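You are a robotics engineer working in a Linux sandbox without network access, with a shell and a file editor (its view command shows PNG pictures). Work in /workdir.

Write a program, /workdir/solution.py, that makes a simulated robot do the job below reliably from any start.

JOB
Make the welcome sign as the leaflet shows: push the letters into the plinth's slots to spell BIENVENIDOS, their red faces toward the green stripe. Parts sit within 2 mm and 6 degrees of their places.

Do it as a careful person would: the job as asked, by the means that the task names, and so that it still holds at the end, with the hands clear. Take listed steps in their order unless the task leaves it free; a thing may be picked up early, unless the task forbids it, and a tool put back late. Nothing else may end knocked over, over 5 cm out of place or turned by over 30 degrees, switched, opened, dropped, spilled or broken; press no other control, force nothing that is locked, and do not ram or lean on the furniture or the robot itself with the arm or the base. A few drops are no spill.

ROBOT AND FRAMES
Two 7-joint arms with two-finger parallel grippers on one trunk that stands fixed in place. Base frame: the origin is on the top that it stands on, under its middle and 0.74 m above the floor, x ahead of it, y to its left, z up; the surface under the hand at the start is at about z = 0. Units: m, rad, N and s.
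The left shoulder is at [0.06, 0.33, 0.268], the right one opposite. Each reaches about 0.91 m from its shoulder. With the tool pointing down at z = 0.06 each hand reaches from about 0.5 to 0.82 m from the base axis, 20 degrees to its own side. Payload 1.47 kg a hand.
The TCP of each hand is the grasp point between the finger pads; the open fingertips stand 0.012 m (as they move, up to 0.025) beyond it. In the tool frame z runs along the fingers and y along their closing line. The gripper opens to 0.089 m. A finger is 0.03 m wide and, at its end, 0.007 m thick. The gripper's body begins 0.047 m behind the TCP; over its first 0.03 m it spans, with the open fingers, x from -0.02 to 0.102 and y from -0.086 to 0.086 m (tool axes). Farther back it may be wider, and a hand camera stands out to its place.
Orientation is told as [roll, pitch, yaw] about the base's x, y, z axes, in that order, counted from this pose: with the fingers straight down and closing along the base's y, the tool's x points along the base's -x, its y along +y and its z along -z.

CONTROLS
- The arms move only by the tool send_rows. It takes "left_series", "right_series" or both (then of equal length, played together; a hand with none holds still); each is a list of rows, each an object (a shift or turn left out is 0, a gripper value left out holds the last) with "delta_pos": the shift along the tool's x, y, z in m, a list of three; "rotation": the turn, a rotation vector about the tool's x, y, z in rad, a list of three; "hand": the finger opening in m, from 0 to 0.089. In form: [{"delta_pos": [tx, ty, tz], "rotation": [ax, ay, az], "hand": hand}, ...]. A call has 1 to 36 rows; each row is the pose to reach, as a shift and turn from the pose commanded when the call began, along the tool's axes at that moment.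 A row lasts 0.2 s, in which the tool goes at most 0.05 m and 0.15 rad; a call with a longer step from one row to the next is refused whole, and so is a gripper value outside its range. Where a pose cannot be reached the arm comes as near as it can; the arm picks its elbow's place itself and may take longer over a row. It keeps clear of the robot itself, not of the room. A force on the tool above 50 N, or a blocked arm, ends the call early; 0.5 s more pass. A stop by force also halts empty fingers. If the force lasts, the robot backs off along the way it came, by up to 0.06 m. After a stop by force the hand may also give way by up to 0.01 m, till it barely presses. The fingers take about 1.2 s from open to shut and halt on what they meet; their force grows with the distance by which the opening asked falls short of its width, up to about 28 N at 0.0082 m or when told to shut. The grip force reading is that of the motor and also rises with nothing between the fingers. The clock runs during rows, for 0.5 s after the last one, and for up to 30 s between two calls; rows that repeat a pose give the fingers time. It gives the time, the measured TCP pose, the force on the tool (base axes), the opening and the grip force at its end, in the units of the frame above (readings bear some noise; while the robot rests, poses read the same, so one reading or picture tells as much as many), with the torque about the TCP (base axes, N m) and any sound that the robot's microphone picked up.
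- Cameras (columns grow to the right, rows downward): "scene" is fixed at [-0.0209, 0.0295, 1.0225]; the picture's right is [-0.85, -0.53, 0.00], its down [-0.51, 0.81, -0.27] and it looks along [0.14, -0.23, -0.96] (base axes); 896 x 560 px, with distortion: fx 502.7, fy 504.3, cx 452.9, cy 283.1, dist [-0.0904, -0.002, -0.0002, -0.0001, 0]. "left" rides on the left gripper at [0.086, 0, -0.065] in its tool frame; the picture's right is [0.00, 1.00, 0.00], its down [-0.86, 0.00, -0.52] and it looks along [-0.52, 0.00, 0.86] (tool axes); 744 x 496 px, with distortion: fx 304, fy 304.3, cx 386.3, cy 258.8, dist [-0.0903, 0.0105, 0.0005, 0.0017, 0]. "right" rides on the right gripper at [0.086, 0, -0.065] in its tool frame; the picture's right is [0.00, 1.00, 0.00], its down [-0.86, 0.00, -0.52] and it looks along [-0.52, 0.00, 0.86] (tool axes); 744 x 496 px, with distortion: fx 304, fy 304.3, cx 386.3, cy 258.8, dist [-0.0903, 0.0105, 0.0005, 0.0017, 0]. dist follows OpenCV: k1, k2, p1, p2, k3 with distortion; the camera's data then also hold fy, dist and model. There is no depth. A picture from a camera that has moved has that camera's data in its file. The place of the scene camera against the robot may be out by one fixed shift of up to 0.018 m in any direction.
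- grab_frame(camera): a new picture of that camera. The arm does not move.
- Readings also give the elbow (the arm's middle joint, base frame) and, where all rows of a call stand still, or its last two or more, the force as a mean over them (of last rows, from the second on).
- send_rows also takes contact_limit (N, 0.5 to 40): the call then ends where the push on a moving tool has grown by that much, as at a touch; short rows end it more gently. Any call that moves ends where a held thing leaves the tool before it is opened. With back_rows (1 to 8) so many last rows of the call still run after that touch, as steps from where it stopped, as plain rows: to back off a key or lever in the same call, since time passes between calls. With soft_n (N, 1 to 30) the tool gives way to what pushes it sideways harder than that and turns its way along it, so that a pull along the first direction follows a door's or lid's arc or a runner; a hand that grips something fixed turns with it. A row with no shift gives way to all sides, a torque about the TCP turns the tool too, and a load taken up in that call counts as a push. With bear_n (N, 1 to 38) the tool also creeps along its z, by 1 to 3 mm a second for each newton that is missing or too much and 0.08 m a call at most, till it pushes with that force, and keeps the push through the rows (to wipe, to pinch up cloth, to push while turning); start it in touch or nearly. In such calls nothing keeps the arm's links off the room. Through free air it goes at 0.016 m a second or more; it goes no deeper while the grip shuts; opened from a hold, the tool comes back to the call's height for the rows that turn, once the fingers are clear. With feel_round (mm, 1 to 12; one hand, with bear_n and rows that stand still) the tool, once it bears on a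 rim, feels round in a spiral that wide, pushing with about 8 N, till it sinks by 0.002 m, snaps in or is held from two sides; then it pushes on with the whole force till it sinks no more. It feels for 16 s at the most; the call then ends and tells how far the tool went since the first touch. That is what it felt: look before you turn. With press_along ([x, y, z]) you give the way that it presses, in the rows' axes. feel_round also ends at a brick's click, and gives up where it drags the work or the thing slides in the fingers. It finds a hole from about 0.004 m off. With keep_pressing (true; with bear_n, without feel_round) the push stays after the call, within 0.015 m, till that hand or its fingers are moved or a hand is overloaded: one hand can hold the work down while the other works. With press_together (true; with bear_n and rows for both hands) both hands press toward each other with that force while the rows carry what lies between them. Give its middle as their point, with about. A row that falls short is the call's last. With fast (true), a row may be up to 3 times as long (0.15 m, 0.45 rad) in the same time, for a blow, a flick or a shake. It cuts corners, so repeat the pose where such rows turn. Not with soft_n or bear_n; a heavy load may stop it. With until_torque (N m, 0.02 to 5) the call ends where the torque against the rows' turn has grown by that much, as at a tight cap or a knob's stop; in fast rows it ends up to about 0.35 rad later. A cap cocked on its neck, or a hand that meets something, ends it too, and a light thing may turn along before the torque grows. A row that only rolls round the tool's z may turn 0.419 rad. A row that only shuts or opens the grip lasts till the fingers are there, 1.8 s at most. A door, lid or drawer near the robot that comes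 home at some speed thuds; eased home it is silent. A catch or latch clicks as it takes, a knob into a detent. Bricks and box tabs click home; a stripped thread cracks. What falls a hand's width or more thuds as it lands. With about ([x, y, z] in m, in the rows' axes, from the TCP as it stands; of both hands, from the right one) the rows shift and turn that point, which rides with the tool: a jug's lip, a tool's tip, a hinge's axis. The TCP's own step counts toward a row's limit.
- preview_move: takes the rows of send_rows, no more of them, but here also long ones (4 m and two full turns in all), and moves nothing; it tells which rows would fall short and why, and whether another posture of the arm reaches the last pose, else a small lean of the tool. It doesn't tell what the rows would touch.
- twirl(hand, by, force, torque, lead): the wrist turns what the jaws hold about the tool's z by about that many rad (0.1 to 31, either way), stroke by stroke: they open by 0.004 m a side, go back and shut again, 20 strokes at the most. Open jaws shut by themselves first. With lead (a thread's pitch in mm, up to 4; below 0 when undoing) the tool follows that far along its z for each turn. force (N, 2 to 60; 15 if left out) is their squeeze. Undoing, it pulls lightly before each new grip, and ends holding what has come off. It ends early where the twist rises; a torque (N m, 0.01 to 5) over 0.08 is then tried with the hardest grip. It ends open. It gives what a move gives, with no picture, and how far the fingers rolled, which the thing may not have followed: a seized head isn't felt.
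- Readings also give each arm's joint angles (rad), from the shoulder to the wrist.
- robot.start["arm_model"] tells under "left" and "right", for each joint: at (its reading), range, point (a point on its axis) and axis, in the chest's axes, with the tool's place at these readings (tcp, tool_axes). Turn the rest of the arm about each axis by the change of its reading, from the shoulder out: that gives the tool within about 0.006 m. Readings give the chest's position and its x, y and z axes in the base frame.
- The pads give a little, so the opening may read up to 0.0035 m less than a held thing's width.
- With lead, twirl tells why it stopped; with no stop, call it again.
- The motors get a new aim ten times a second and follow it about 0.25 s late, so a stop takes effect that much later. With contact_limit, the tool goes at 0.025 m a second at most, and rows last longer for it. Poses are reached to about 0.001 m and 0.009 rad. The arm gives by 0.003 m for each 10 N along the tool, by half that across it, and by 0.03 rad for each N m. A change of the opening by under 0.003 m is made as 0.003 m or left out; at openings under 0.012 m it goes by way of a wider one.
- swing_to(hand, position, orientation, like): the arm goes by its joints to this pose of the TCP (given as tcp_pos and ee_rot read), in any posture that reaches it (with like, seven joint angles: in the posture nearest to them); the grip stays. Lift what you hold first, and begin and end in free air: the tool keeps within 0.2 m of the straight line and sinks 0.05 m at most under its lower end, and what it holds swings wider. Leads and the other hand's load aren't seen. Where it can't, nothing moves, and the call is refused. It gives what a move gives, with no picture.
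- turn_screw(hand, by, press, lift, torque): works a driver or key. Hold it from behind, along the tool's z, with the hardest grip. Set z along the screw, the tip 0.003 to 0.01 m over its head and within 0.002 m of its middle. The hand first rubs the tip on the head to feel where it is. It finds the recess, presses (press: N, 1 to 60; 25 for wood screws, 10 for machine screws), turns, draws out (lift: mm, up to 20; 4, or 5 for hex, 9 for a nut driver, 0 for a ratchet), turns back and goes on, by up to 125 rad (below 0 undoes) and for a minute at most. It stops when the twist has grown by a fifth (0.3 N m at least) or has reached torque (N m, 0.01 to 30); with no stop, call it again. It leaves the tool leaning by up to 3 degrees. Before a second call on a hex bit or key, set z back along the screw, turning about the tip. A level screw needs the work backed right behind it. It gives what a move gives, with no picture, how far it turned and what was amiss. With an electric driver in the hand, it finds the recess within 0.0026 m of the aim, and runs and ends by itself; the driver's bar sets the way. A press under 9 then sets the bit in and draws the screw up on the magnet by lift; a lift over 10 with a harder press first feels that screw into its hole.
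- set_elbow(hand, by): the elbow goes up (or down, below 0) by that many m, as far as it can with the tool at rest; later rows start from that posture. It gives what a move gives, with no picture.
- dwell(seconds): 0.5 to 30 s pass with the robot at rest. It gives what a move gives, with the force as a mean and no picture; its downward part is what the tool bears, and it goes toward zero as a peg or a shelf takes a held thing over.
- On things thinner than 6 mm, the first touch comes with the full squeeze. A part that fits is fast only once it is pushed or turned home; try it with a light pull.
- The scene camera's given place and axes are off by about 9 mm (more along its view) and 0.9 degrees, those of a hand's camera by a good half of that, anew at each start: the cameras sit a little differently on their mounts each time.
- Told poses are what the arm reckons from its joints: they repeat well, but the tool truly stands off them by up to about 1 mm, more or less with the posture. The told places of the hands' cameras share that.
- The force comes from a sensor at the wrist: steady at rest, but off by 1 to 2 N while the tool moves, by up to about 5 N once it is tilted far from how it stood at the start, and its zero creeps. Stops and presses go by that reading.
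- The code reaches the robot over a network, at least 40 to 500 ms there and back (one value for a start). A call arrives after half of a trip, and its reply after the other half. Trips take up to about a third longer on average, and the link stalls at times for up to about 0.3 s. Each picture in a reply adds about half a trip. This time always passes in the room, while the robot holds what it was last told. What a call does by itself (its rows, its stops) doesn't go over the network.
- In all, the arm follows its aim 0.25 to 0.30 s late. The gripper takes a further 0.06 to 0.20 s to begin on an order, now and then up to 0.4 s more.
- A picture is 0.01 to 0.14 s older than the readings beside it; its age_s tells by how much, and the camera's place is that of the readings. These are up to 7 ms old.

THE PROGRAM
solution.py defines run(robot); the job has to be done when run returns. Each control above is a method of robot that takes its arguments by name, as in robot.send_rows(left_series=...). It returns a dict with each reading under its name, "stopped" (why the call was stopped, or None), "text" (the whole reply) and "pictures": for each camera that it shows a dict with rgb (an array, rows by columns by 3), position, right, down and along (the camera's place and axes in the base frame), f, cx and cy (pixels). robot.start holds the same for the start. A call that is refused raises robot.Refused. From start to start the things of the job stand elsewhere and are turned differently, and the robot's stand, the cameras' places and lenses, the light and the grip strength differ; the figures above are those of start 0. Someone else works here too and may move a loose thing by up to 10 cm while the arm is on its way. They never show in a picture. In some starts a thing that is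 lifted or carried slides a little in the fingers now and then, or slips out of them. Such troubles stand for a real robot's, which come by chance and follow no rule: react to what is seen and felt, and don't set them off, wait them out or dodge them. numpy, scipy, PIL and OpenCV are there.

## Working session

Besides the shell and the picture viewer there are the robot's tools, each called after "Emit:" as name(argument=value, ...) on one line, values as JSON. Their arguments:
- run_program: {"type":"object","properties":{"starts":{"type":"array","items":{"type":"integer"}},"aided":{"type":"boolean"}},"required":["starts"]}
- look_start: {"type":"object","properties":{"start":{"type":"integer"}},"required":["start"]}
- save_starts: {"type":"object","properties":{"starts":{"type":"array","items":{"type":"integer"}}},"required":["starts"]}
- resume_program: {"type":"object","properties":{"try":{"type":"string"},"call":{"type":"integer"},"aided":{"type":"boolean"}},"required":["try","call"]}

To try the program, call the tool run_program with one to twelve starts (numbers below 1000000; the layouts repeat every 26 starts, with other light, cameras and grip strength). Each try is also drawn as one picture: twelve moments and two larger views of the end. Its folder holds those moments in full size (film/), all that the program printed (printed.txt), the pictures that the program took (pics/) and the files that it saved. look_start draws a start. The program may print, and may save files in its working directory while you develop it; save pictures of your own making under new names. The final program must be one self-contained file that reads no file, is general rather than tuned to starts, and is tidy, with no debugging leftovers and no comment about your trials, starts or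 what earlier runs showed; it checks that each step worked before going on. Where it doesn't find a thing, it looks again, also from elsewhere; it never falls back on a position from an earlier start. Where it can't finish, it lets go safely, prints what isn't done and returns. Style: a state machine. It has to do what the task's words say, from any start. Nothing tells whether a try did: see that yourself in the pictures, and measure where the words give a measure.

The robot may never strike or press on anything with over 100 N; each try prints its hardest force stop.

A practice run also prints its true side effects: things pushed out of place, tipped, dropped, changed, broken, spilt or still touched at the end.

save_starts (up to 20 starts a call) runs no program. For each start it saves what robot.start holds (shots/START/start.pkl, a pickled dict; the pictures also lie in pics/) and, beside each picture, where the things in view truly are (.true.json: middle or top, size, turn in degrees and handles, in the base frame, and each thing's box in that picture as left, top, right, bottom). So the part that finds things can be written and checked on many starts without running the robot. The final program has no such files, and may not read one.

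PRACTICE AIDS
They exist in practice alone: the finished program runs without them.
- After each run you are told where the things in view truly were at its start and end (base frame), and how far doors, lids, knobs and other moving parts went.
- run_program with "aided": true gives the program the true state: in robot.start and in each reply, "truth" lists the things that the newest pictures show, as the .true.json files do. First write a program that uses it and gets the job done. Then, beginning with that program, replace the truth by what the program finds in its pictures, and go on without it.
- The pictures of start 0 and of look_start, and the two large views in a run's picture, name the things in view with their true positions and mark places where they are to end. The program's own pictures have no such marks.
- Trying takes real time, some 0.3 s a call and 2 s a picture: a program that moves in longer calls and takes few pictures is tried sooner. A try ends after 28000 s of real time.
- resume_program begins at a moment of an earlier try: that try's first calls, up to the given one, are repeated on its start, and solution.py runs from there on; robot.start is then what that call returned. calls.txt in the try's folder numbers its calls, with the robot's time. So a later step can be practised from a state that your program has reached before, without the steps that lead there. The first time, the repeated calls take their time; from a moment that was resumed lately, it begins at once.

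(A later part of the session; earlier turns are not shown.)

```bash
cd /workdir/runs; n=$(grep -n INJECTED 020_start15/notes.txt | head -1 | cut -d: -f1); sed -n "$((n-3)),$((n+75))p" 020_start15/notes.txt | cut -c1-250
```

```text
   #173 332.6 swing r [279.7 -55.3 192.2] [30.5 3.3 -48.9] F[0.5, 0.0, -0.5] g9.2 q[1.9,-0.4,-0.6,2.5,2.3,-0.6,2.7]  
   #174 334.4 send_ r [279.8 -149.2 184.2] [18.7 3.4 -69.0] F[0.3, 0.8, -0.2] g16.1    heard: thud
   #175 336.6 send_ r [281.1 -149.6 184.0] [18.7 3.4 -69.0] F[0.5, 0.4, 0.3] g0.0   
>>> CARRY: INJECTED V
== RECOVER
   #176 338.4 send_ r [280.3 -150.5 183.9] [18.7 3.4 -69.0] F[0.6, 0.7, -0.1] g29.9   
   #177 339.5 send_ r [280.8 -149.9 189.5] [18.7 3.4 -69.0] F[0.3, 0.3, -0.3] g29.9   
   #178 340.6 send_ r [280.7 -150.1 189.5] [18.7 3.4 -69.0] F[0.4, 0.3, -0.3] g29.9   
== FIND_LEAFLET
   #179 342.7 swing r [185.5 -151.2 200.3] [-1.1 -0.2 -46.3] F[0.2, 0.6, -0.1] g29.9 q[2.0,-0.5,-0.8,2.4,2.8,-1.1,2.3]  
   #180 344.2 swing r [324.9 -147.1 339.1] [-0.1 -34.7 -30.1] F[0.6, 0.1, -0.1] g29.9 q[1.7,-0.1,-0.5,2.0,2.5,-1.4,1.9]  
   #182 pic right
   #183 348.5 swing r [307.8 -207.6 339.0] [-0.1 -35.2 0.0] F[0.7, 0.7, -0.2] g29.9 q[1.7,-0.7,-0.4,2.4,2.3,-1.3,1.5]  
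   #185 pic right
   #186 352.9 swing r [324.1 -269.1 338.8] [0.0 -35.1 29.9] F[0.6, 0.2, -0.1] g29.9 q[1.7,-1.2,-0.5,2.4,2.2,-1.4,0.8]  
   #188 pic right
leaflet 203 [-0.15   0.166]
== SEARCH
   #189 358.6 swing r [298.2 -139.4 214.7] [-0.1 -0.1 29.7] F[0.6, 0.3, -0.4] g29.9 q[2.5,-0.7,-1.3,2.2,2.4,-1.3,1.0]  
   #191 pic right
   #192 365.1 swing r [279.6 -150.4 214.8] [0.1 0.0 -150.2] F[0.7, 0.3, -0.6] g29.9 q[2.5,-0.9,-1.2,2.3,2.3,-1.4,-2.0]  
   #194 pic right
rough [0.2664 0.013  0.024 ] [ 0.2688 -0.012   0.0205] (np.float64(741.269620327129), np.float64(0.13083837314748628))
   #195 371.4 swing r [189.5 -50.2 218.5] [14.7 0.2 -109.5] F[0.7, -0.1, 0.2] g29.9 q[1.5,-0.0,-0.1,2.1,2.9,-1.1,-2.9]  
   #196 373.7 swing r [299.3 5.7 214.3] [-0.2 -15.0 -150.3] F[0.9, 0.1, -0.2] g29.9 q[0.4,0.7,0.8,1.4,2.8,-1.5,-2.4]  
   #198 pic right
   #199 382.0 swing r [238.8 5.7 213.8] [-0.2 -15.0 -30.2] F[0.4, 0.3, -0.6] g29.9 q[0.7,0.3,0.6,1.8,2.7,-1.2,2.1]  
   #201 pic right
   #202 387.3 swing r [183.8 -78.7 208.1] [-5.5 -4.3 49.8] F[0.7, 0.1, -0.5] g29.9 q[1.9,-0.2,-0.6,2.3,2.9,-1.0,0.6]  
   #203 389.4 swing r [269.0 -47.2 213.4] [0.0 -14.9 89.6] F[0.6, -0.3, -0.4] g29.9 q[2.6,-0.8,-1.2,2.2,2.3,-1.1,0.2]  
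   #205 pic right
close 3 [ 0.2688 -0.0107  0.0201] (np.float64(832.6647505447587), np.float64(0.14348291861426313)) [-1.   -0.04  0.01]
== GATHER
   vs truth ('v', [-0.2, 0.3, 1.1], 90) tilt 89
gather right LAY_DOWN (0.08499999999999999, 0.073, array([-0.0011,  0.0118, -0.9999]), np.float64(0.011152630299948398)) [13.5765 -5.5135 24.5   ] [ 0.9993  0.0361 -0.    ]
   #206 398.2 swing r [149.9 -51.8 214.1] [-6.8 -18.5 106.7] F[1.4, 0.1, -0.2] g29.9 q[2.1,-0.5,-0.6,2.4,2.7,-0.8,-0.1]  
   #207 401.4 swing r [275.1 -10.5 190.2] [0.9 0.0 5.2] F[0.7, -0.2, -0.6] g29.9 q[0.2,0.4,0.9,1.9,2.8,-1.1,1.2]  
   #208 403.3 send_ r [274.9 -10.6 190.0] [0.8 0.0 5.3] F[0.6, -0.2, -0.5] g84.4   
   #209 409.3 send_ r [274.4 -10.5 60.5] [0.8 0.0 5.3] F[0.5, 0.1, -0.3] g84.4  cont=8 
   #210 411.9 send_ r [275.1 -10.4 30.9] [0.8 0.0 5.3] F[0.8, 0.0, -0.4] g84.4  cont=4 
   #211 414.2 send_ r [275.2 -10.6 31.3] [0.8 0.0 5.3] F[0.6, 0.1, -0.4] g73.1   
   #212 416.1 send_ r [274.8 -10.7 60.7] [0.8 0.0 5.3] F[0.7, 0.1, -0.7] g73.1   
   #213 418.1 send_ r [274.8 -10.1 190.7] [0.8 0.1 5.3] F[1.1, 0.2, -0.5] g73.1   
== LAY_DOWN
   #214 419.7 swing r [192.8 87.8 201.6] [11.3 -2.0 23.7] F[0.7, 0.2, -0.7] g73.1 q[0.4,0.5,1.1,1.8,2.7,-1.0,1.2]  
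   !! swing_to was refused: it found no way there; nothing moved
   !! swing_to was refused: it found no way there; nothing moved
   #217 422.1 swing r [310.1 177.3 199.3] [14.6 -33.7 37.5] F[1.1, -0.2, -0.5] g73.1 q[0.5,0.4,0.9,1.8,2.3,-0.6,1.2]  
   !! swing_to was refused: it found no way there; nothing moved
   #219 424.9 send_ r [344.5 257.6 240.2] [-0.2 -54.7 74.3] F[1.0, -0.2, -1.0] g73.1   
   !! swing_to was refused: it found no way there; nothing moved
   !! swing_to was refused: it found no way there; nothing moved
   #222 427.9 send_ r [305.8 294.0 255.4] [-27.1 -53.3 127.4] F[1.1, 0.2, -0.6] g73.1   
   #223 429.6 swing r [238.3 236.7 203.5] [-18.6 -37.3 152.8] F[1.0, 0.0, -0.8] g73.1 q[0.8,0.3,0.3,2.0,0.8,0.7,1.1]  
   #224 432.5 swing r [150.2 70.0 195.1] [4.7 -6.8 -78.5] F[1.0, -0.1, -0.6] g73.1 q[1.8,-0.1,-0.3,2.2,-0.2,1.1,-0.3]  
   #225 434.9 swing r [357.0 168.8 190.4] [0.2 -45.2 -53.9] F[0.8, -0.1, 0.1] g73.1 q[1.6,0.9,-0.5,1.1,-0.3,1.7,-1.0]  
   #226 436.7 send_ r [356.0 169.2 75.9] [0.3 -45.1 -54.0] F[0.4, 0.4, -0.2] g73.1   
   #227 440.6 send_ r [356.8 168.6 33.2] [0.2 -45.1 -54.0] F[0.7, 0.1, -0.4] g72.9  cont=3 
   #228 441.8 send_ r [356.6 168.5 34.2] [0.2 -45.1 -54.0] F[0.3, -0.2, 0.1] g72.9   
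   #229 443.3 send_ r [356.5 168.3 34.3] [0.2 -45.1 -53.5] F[0.8, 0.3, -0.1] g88.8   
   #230 445.3 send_ r [335.5 196.9 69.1] [0.2 -45.1 -53.4] F[1.0, 0.5, -0.5] g88.8   
   #231 448.3 send_ r [335.0 197.4 154.0] [-0.1 -45.1 -53.6] F[0.6, 0.3, 0.0] g88.8    right hand out of reach, approached as far as the arm can: row 4 (row 4: the arm would meet the other arm; short by 0.01
>>> LAY_DOWN: the right hand does not come up
== RECOVER
   #232 449.5 send_ r [335.0 197.3 153.7] [-0.1 -45.1 -53.6] F[0.8, 0.0, -0.2] g88.8   
   #233 450.6 send_ r [335.0 197.3 153.7] [-0.1 -45.1 -53.7] F[0.7, 0.2, 0.1] g88.8    right hand out of reach, approached as far as the arm can: row 1 (row 1: the arm would meet the other arm; short by 0.01
>>> RECOVER: the right hand does not come up
== RECOVER
   #234 451.8 send_ r [335.0 197.3 153.7] [-0.1 -45.1 -53.6] F[0.8, 0.1, 0.1] g88.8   
   #235 452.9 send_ r [335.0 197.3 153.7] [-0.1 -45.1 -53.7] F[0.7, 0.1, -0.2] g88.8    right hand out of reach, approached as far as the arm can: row 1 (row 1: the arm would meet the other arm; short by 0.01
>>> RECOVER: the right hand does not come up
== RECOVER
   #236 454.0 send_ r [335.0 197.3 153.7] [-0.1 -45.1 -53.6] F[0.7, 0.1, -0.1] g88.8   
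   #237 455.1 send_ r [335.0 197.3 153.7] [-0.1 -45.1 -53.7] F[1.0, -0.3, 0.0] g88.8    right hand out of reach, approached as far as the arm can: row 1 (row 1: the arm would meet the other arm; short by 0.01
>>> RECOVER: the right hand does not come up
== RECOVER
   #238 456.2 send_ r [335.0 197.3 153.7] [-0.1 -45.1 -53.6] F[0.6, 0.1, -0.2] g88.8   
   #239 457.3 send_ r [335.0 197.3 153.7] [-0.1 -45.1 -53.6] F[0.8, 0.0, -0.1] g88.8    right hand out of reach, approached as far as the arm can: row 1 (row 1: the arm would meet the other arm; short by 0.01
>>> RECOVER: the right hand does not come up
```

```bash
cd /workdir/runs; grep -n "in tool\|>>>\|hold\|seated\|short \|RELEASE" 020_start5/notes.txt | sed -n '9,75p' | grep -v "stopped short" | cut -c1-170;  sed -n '385,470p' 020_start5/notes.txt | cut -c1-200 | grep -v "pic right$\|pic left$"
```

```text
121:   #102 pic right ('b', 'in tool', array([ 5. ,  2.1, 55.7]), 7)
131:   #108 pic right ('b', 'in tool', array([ 6.1,  2.7, 55.5]), 8)
141:   #114 pic right ('b', 'in tool', array([ 7.2,  1.9, 55.6]), 10)
151:   #120 pic right ('b', 'in tool', array([ 8.9,  1.1, 54.4]), 12)
161:   #126 pic right ('b', 'in tool', array([10. ,  1.6, 54.3]), 14)
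171:   #132 pic right ('b', 'in tool', array([10.9,  1.1, 53.4]), 16)
181:   #138 pic right ('b', 'in tool', array([13.4,  0.4, 52.4]), 19)
191:   #144 pic right ('b', 'in tool', array([14.5,  0.4, 52.1]), 22)
201:   #150 pic right ('b', 'in tool', array([16. ,  0.6, 51.4]), 24)
211:   #156 pic right ('b', 'in tool', array([17.1,  0.4, 50.4]), 26)
221:   #162 pic right ('b', 'in tool', array([17.7,  0.6, 49.4]), 29)
224:   #165 pic right ('b', 'in tool', array([19. ,  0.2, 49.3]), 30)
235:   #171 pic right ('b', 'in tool', array([22.7, -0.7, 45.4]), 39)
238:   #174 pic right ('b', 'in tool', array([22.2, -0.3, 45.5]), 38)
249:   #180 pic right ('b', 'in tool', array([23.9,  0. , 43.4]), 44)
252:   #183 pic right ('b', 'in tool', array([24.1, -0.3, 43.7]), 44)
263:   #189 pic right ('b', 'in tool', array([25.4, -0.3, 42.7]), 47)
266:   #192 pic right ('b', 'in tool', array([25.3, -0.5, 42.6]), 47)
271:hold [ 0.4706 -0.1991 -0.114 ] [0.4634 7.1833 0.5828]
276:short 11.4 [ 0.8104 -0.3152]
280:seated -22.2 [-6.3495 -0.1004]
281:== RELEASE
299:   #214 pic right ('i', 'in tool', array([-4.7, -0.3, 26.8]), 0)
302:   #217 pic right ('i', 'in tool', array([-5.3, -0.7, 26.2]), 0)
307:hold [-0.4584  1.0721 -1.0561] [ 0.7758  0.4229 -1.7618]
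312:short 14.1 [0.1039 0.4341]
316:seated 10.2 [3.6464 1.4195]
317:>>> INSERT: the I does not go home
324:   #230 pic right ('i', 'in tool', array([-4.9, -0.8, 25. ]), 5)
327:   #233 pic right ('i', 'in tool', array([-4.1, -0.3, 25.8]), 4)
332:hold [ 0.8458 -1.1028  0.1134] [ 0.3977 -0.8877  0.4012]
337:short 11.2 [-0.1899  0.5036]
341:seated 9.1 [-2.7971  3.295 ]
342:>>> INSERT: the I does not go home
349:   #246 pic right ('i', 'in tool', array([-4.5, -0.5, 25.2]), 5)
352:   #249 pic right ('i', 'in tool', array([-4.5,  0.2, 25.1]), 5)
357:hold [ 0.4783 -2.0928  2.4931] [-0.0986 -1.8247  2.8847]
362:short 11.0 [0.402  0.2983]
366:seated 1.2 [-0.3461  2.4432]
367:== RELEASE
385:>>> CARRY: INJECTED E
462:   #342 pic right ('e', 'in tool', array([-19.6,  -0.7,  21.6]), 47)
464:>>> HAND_OVER: the E sits badly in the fingers
506:   #380 pic right ('e', 'in tool', array([-21.9,  -0.6,  20.9]), 45)
508:>>> HAND_OVER: the E sits badly in the fingers
550:   #418 pic right ('e', 'in tool', array([-22. ,  -0.3,  21.1]), 45)
552:>>> HAND_OVER: the E sits badly in the fingers
594:   #456 pic right ('e', 'in tool', array([-17.1,  -0. ,  21.9]), 47)
596:>>> HAND_OVER: the E sits badly in the fingers
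638:   #494 pic right ('e', 'in tool', array([-21.3,   0. ,  20.9]), 45)
640:>>> HAND_OVER: the E sits badly in the fingers
682:   #532 pic right ('e', 'in tool', array([-13.3,  -0.5,  22.5]), 50)
684:>>> HAND_OVER: the E sits badly in the fingers
>>> CARRY: INJECTED E
== RECOVER
   #271 432.2 send_ r [221.5 -45.6 190.0] [0.0 -0.2 99.0] F[-0.3, 0.6, 0.0] g30.0   
   #272 433.1 send_ r [221.5 -45.6 190.0] [0.0 -0.2 99.0] F[-0.2, 0.6, 0.0] g30.0   
   #273 434.0 send_ r [221.5 -45.6 190.0] [0.0 -0.2 99.0] F[-0.3, 0.6, 0.1] g30.0   
== FIND_LEAFLET
   #274 438.9 swing r [150.3 23.4 203.1] [5.9 0.1 -53.4] F[0.3, 1.0, -0.3] g30.0 q[1.5,-0.4,-0.2,2.5,-0.2,0.9,-0.7]  
   #275 440.5 swing r [356.6 -108.4 339.0] [0.1 -34.8 -30.1] F[-0.4, 1.5, -0.3] g30.0 q[1.2,-0.5,-0.2,2.3,-0.7,1.4,-1.4]  
   #278 443.8 swing r [339.3 -169.7 338.7] [0.2 -35.1 -0.2] F[-0.2, 0.8, 0.3] g30.0 q[1.2,-1.0,-0.3,2.6,-0.8,1.2,-1.9]  
   #281 446.8 swing r [246.9 -228.3 203.5] [-14.7 -10.4 20.8] F[-0.3, 0.8, -0.4] g30.0 q[1.3,-1.2,-0.4,2.9,-0.6,1.5,-2.2]  
   #282 448.2 swing r [356.7 -231.1 339.8] [0.0 -34.8 29.8] F[-0.3, 0.7, -0.4] g30.0 q[1.2,-1.4,-0.6,2.7,-0.8,1.2,-2.7]  
leaflet 144 [-0.138  0.17 ]
== SEARCH
   #285 452.6 swing r [230.9 -40.0 215.1] [-0.3 0.0 29.6] F[-0.4, 0.6, -0.1] g30.0 q[1.9,-0.6,-0.7,2.5,-0.4,1.2,-2.3]  
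   #288 458.3 swing r [212.1 -51.0 215.4] [0.1 0.1 -150.4] F[-0.2, 0.5, 0.0] g30.0 q[1.6,-0.6,-0.5,2.6,-0.3,1.1,0.8]  
rough [0.2895 0.0162 0.005 ] [0.2764 0.0198 0.0053] (np.float64(1423.2299070981744), np.float64(0.03714388426903468))
   #291 463.1 swing r [307.4 37.6 198.9] [-0.1 -14.9 -150.2] F[0.2, 0.6, 0.3] g30.0 q[1.4,0.1,-0.5,1.9,0.2,1.3,0.3]  
   #294 467.2 swing r [245.8 38.0 199.4] [0.2 -14.8 -30.2] F[-0.3, 0.9, 0.2] g30.0 q[1.5,-0.1,-0.3,2.3,-0.3,1.1,-1.2]  
   #297 470.9 swing r [149.8 -116.2 202.3] [-23.2 -4.4 48.0] F[-0.7, 0.5, 0.2] g30.0 q[2.0,-0.8,-0.4,2.7,-0.6,1.5,-2.1]  
   #298 472.8 swing r [276.5 -15.3 198.4] [0.1 -15.1 89.7] F[0.1, 0.6, 0.1] g30.0 q[2.5,-1.6,-1.1,2.5,-1.2,1.6,-2.9]  
close 3 [0.2767 0.0204 0.0048] (np.float64(1649.1725958118793), np.float64(0.041904712937930966)) [ 0.01  1.   -0.  ]
== GATHER
   vs truth ('e', [-1.3, 0.4, -0.5], 90) tilt 90
gather right LAY_DOWN (np.float64(0.0429), np.float64(0.0309), array([-0.,  0., -1.]), np.float64(0.009799994172445611)) [-0.     -2.8795 52.    ] [-0. -1.  0.]
   #301 480.2 swing r [311.6 -3.1 202.2] [4.4 7.3 8.0] F[-0.1, 0.3, -0.2] g30.0 q[2.4,-0.8,-1.3,2.2,-0.6,1.2,-1.9]  
   #302 483.7 swing r [238.8 103.6 208.5] [-0.2 0.2 -162.5] F[-0.1, 0.3, -0.2] g30.0 q[2.6,0.6,-1.6,2.1,0.6,1.2,0.4]  
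   #303 484.8 swing r [304.1 25.3 190.2] [-0.2 0.0 -169.6] F[-0.3, 0.6, -0.2] g30.0 q[2.6,0.7,-1.8,2.2,0.7,1.2,0.2]  
   #304 486.5 send_ r [304.0 25.6 190.2] [-0.1 0.0 -169.5] F[-0.3, 0.8, -0.1] g42.9   
   #305 492.5 send_ r [303.8 25.4 55.5] [0.0 0.0 -169.5] F[-0.3, 0.8, 0.3] g42.9  cont=8 
   #306 494.8 send_ r [304.1 26.0 26.0] [-0.1 0.0 -169.6] F[-0.1, 0.5, 0.3] g42.9  cont=4 
   #307 496.3 send_ r [303.9 25.8 25.8] [-0.1 0.0 -169.6] F[-0.2, 0.5, 0.5] g31.2   
   #308 498.0 send_ r [303.7 25.5 55.5] [-0.1 0.0 -169.6] F[-0.1, 0.3, -0.4] g31.2   
   #309 499.5 send_ r [303.0 25.2 183.2] [-0.2 0.1 -169.6] F[-0.1, 0.5, -0.1] g0.0   the held thing left the tool
>>> GATHER: the right hand was stopped short
== RECOVER
   #310 501.0 send_ r [303.1 25.5 183.1] [-0.1 0.1 -169.5] F[0.0, 0.7, 0.1] g30.0   
   #311 501.9 send_ r [303.1 25.3 189.5] [-0.1 0.1 -169.6] F[0.0, 0.6, -0.2] g30.0   
   #312 502.7 send_ r [303.2 25.3 189.6] [-0.1 0.1 -169.5] F[0.2, 0.7, -0.2] g30.0   
== FIND_LEAFLET
== SEARCH
   #313 504.8 swing r [185.1 202.6 255.2] [-10.3 -2.9 -168.1] F[-0.4, 0.5, 0.1] g30.0 q[2.3,0.3,-1.1,1.8,0.4,1.1,0.8]  
   #314 506.4 swing r [265.3 18.0 215.1] [0.0 0.0 -169.7] F[-0.7, 0.9, 0.1] g30.0 q[1.9,-0.3,-0.8,2.3,-0.2,1.1,1.1]  
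   #317 512.2 swing r [286.6 22.1 215.7] [0.2 0.0 10.7] F[0.1, 0.8, -0.1] g30.0 q[2.1,-0.3,-1.0,2.2,-0.3,1.1,-2.1]  
rough [ 0.3378 -0.0017  0.005 ] [ 0.3549 -0.0041  0.005 ] (np.float64(1441.4353757460178), np.float64(0.029957675036037985))
   #320 516.6 swing r [320.1 -10.4 198.3] [0.2 -14.8 10.8] F[0.0, 0.6, 0.2] g30.0 q[1.8,-0.4,-0.8,2.4,-0.6,0.9,-1.9]  
   #323 522.2 swing r [203.2 41.5 207.9] [14.6 7.4 -132.5] F[-0.7, 0.7, 0.0] g30.0 q[1.9,-0.2,-0.5,2.3,-0.4,1.1,0.8]  
   #324 524.0 swing r [377.9 -30.9 198.7] [-0.1 -15.0 130.4] F[-0.1, 0.6, 0.1] g30.0 q[1.5,-0.1,-0.9,2.2,0.2,1.0,1.4]  
   #327 528.1 swing r [149.1 157.3 195.2] [-1.2 -0.4 -115.9] F[-0.1, 0.5, -0.1] g30.0 q[1.9,0.1,-0.6,2.0,0.1,1.0,0.2]  
   #328 529.7 swing r [367.3 28.1 198.2] [-0.1 -14.8 -109.5] F[-0.3, -0.3, 0.1] g30.0 q[1.6,0.3,-0.7,1.8,0.1,1.3,-0.4]  
close 3 [ 0.3555 -0.0039  0.0046] (np.float64(1598.6764001433653), np.float64(0.0408288593854678)) [ 0.01 -1.    0.  ]
== GATHER
   vs truth ('e', [-1.5, 0.1, -0.5], 90) tilt 90
gather right HAND_OVER (np.float64(0.043800000000000006), np.float64(0.0318), array([-0., -0., -1.]), np.float64(0.009799994341952374)) [0.     2.9345 3.    ] [-0.  1. -0.]
   #331 537.6 swing r [151.1 112.5 217.0] [-1.3 -0.4 -68.0] F[-0.1, 0.4, 0.2] g30.0 q[2.0,-0.0,-0.6,2.1,-0.0,1.1,-0.6]  
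   #332 540.5 swing r [334.3 -2.2 189.9] [-0.1 -0.1 -3.9] F[-0.2, 0.6, 0.0] g30.0 q[2.4,-0.7,-1.3,2.2,-0.7,1.2,-1.6]  
   #333 541.5 send_ r [334.3 -2.1 189.8] [-0.1 -0.1 -3.9] F[-0.2, 0.7, 0.0] g44.1   
   #334 547.6 send_ r [333.7 -2.5 55.4] [-0.1 -0.1 -3.9] F[-0.1, 0.5, 0.2] g44.1  cont=8 
   #335 549.9 send_ r [334.0 -2.4 25.7] [-0.1 -0.1 -4.0] F[0.0, 0.4, 0.0] g44.1  cont=4 
   #336 551.4 send_ r [334.1 -2.5 25.9] [-0.1 -0.1 -3.9] F[0.0, 0.5, 0.3] g31.5   
   #337 553.0 send_ r [334.1 -2.8 56.1] [-0.1 -0.1 -3.9] F[0.0, 0.9, -0.2] g31.5   
   #338 554.7 send_ r [333.7 -2.8 190.0] [-0.2 -0.1 -3.9] F[0.0, 0.8, -0.4] g31.5   
== HAND_OVER
   #339 557.5 swing r [150.0 55.2 195.6] [0.8 -0.7 -73.5] F[0.0, 0.4, -0.5] g31.5 q[2.4,-0.4,-1.0,2.3,-0.4,1.1,-0.2]  
   #340 560.7 swing r [250.1 -13.0 237.7] [0.1 -45.1 89.8] F[-0.2, 0.6, 0.1] g31.5 q[0.8,-0.7,0.1,2.8,1.0,0.6,1.7]  
   #342 pic right ('e', 'in tool', array([-19.6,  -0.7,  21.6]), 47)
held (np.float64(-1147.1239562931391), np.float64(0.5304348177696543)) [ 1.4498 -0.3153 -2.4344] [-3.5395  9.7515 -8.0594] [0.256  0.0158 0.2348]
>>> HAND_OVER: the E sits badly in the fingers
== RECOVER
   #343 563.2 send_ r [250.3 -13.1 237.4] [0.1 -45.1 89.9] F[0.0, 0.6, 0.0] g31.5   
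== LAY_DOWN
   #344 566.6 swing r [314.6 76.0 190.4] [0.0 0.2 -95.7] F[-0.5, 0.8, -0.2] g31.5 q[0.8,0.1,0.2,2.1,-0.0,1.0,-0.4]  
   #345 568.3 send_ r [313.4 75.9 61.7] [0.0 0.2 -95.8] F[-0.1, 1.0, 0.3] g31.5   
   #346 571.9 send_ r [313.9 75.9 25.5] [0.0 0.1 -95.8] F[-0.1, 0.6, 0.6] g31.5  cont=3 the force on the tool changed by as much as was asked
```

```bash
cd /workdir/dev; ls -la . src; wc -l src/*; cat build.sh
```

```text
.:
total 22060
drwxr-xr-x 3 agent agent     4096 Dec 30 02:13 .
drwxr-xr-x 8 agent agent     4096 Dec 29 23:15 ..
-rw-r--r-- 1 agent agent     2222 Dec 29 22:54 base.py
-rwxr-xr-x 1 agent agent      147 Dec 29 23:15 build.sh
-rw-r--r-- 1 agent agent      498 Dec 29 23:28 crop.py
-rw-r--r-- 1 agent agent     1265 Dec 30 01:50 dev_samples.py
-rw-r--r-- 1 agent agent     3397 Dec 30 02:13 devlog.py
-rw-r--r-- 1 agent agent     1296 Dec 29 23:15 exp1.py
-rw-r--r-- 1 agent agent     2180 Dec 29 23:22 exp2.py
-rw-r--r-- 1 agent agent     2689 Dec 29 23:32 exp3.py
-rw-r--r-- 1 agent agent     2399 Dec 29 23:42 exp4.py
-rw-r--r-- 1 agent agent      849 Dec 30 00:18 exp5.py
-rw-r--r-- 1 agent agent     1056 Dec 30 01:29 exp6.py
-rw-r--r-- 1 agent agent      626 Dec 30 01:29 exp7.py
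-rw-r--r-- 1 agent agent     1487 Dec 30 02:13 exp8.py
-rw-r--r-- 1 agent agent 14746122 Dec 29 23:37 glyphs.pkl
-rw-r--r-- 1 agent agent     1795 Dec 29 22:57 kin.py
-rw-r--r-- 1 agent agent     1510 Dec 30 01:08 lib.py
-rw-r--r-- 1 agent agent  2733215 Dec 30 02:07 m1.png
-rw-r--r-- 1 agent agent  2279841 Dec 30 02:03 m2.png
-rw-r--r-- 1 agent agent  2728598 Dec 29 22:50 m3.png
-rw-r--r-- 1 agent agent     4482 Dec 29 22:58 model.py
-rw-r--r-- 1 agent agent      554 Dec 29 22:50 mont.py
-rw-r--r-- 1 agent agent     2396 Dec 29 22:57 ovl.py
drwxr-xr-x 2 agent agent     4096 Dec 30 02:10 src

src:
total 128
drwxr-xr-x 2 agent agent  4096 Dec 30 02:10 .
drwxr-xr-x 3 agent agent  4096 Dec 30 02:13 ..
-rw-r--r-- 1 agent agent  2200 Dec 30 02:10 a_head.py
-rw-r--r-- 1 agent agent  7013 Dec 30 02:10 b_kin.py
-rw-r--r-- 1 agent agent  9235 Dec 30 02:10 c_plan.py
-rw-r--r-- 1 agent agent  8713 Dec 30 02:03 d_vision.py
-rw-r--r-- 1 agent agent  7508 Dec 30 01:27 e_plinth.py
-rw-r--r-- 1 agent agent  4703 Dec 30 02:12 f1_letters.py
-rw-r--r-- 1 agent agent  4986 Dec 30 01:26 f2_racks.py
-rw-r--r-- 1 agent agent  3294 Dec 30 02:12 f3_hold.py
-rw-r--r-- 1 agent agent 13745 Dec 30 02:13 f4_loose.py
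-rw-r--r-- 1 agent agent  6372 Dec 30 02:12 f5_grasps.py
-rw-r--r-- 1 agent agent  6564 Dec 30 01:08 g_arm.py
-rw-r--r-- 1 agent agent 24347 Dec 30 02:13 h_job.py
   83 src/a_head.py
  143 src/b_kin.py
  174 src/c_plan.py
  196 src/d_vision.py
  140 src/e_plinth.py
   80 src/f1_letters.py
   97 src/f2_racks.py
   70 src/f3_hold.py
  251 src/f4_loose.py
  120 src/f5_grasps.py
  160 src/g_arm.py
  509 src/h_job.py
 2023 total
#!/bin/bash
# usage: build.sh [extra files...]  -> solution.py
cd /workdir; cat dev/src/*.py "$@" > solution.py; python3 -m py_compile solution.py
```

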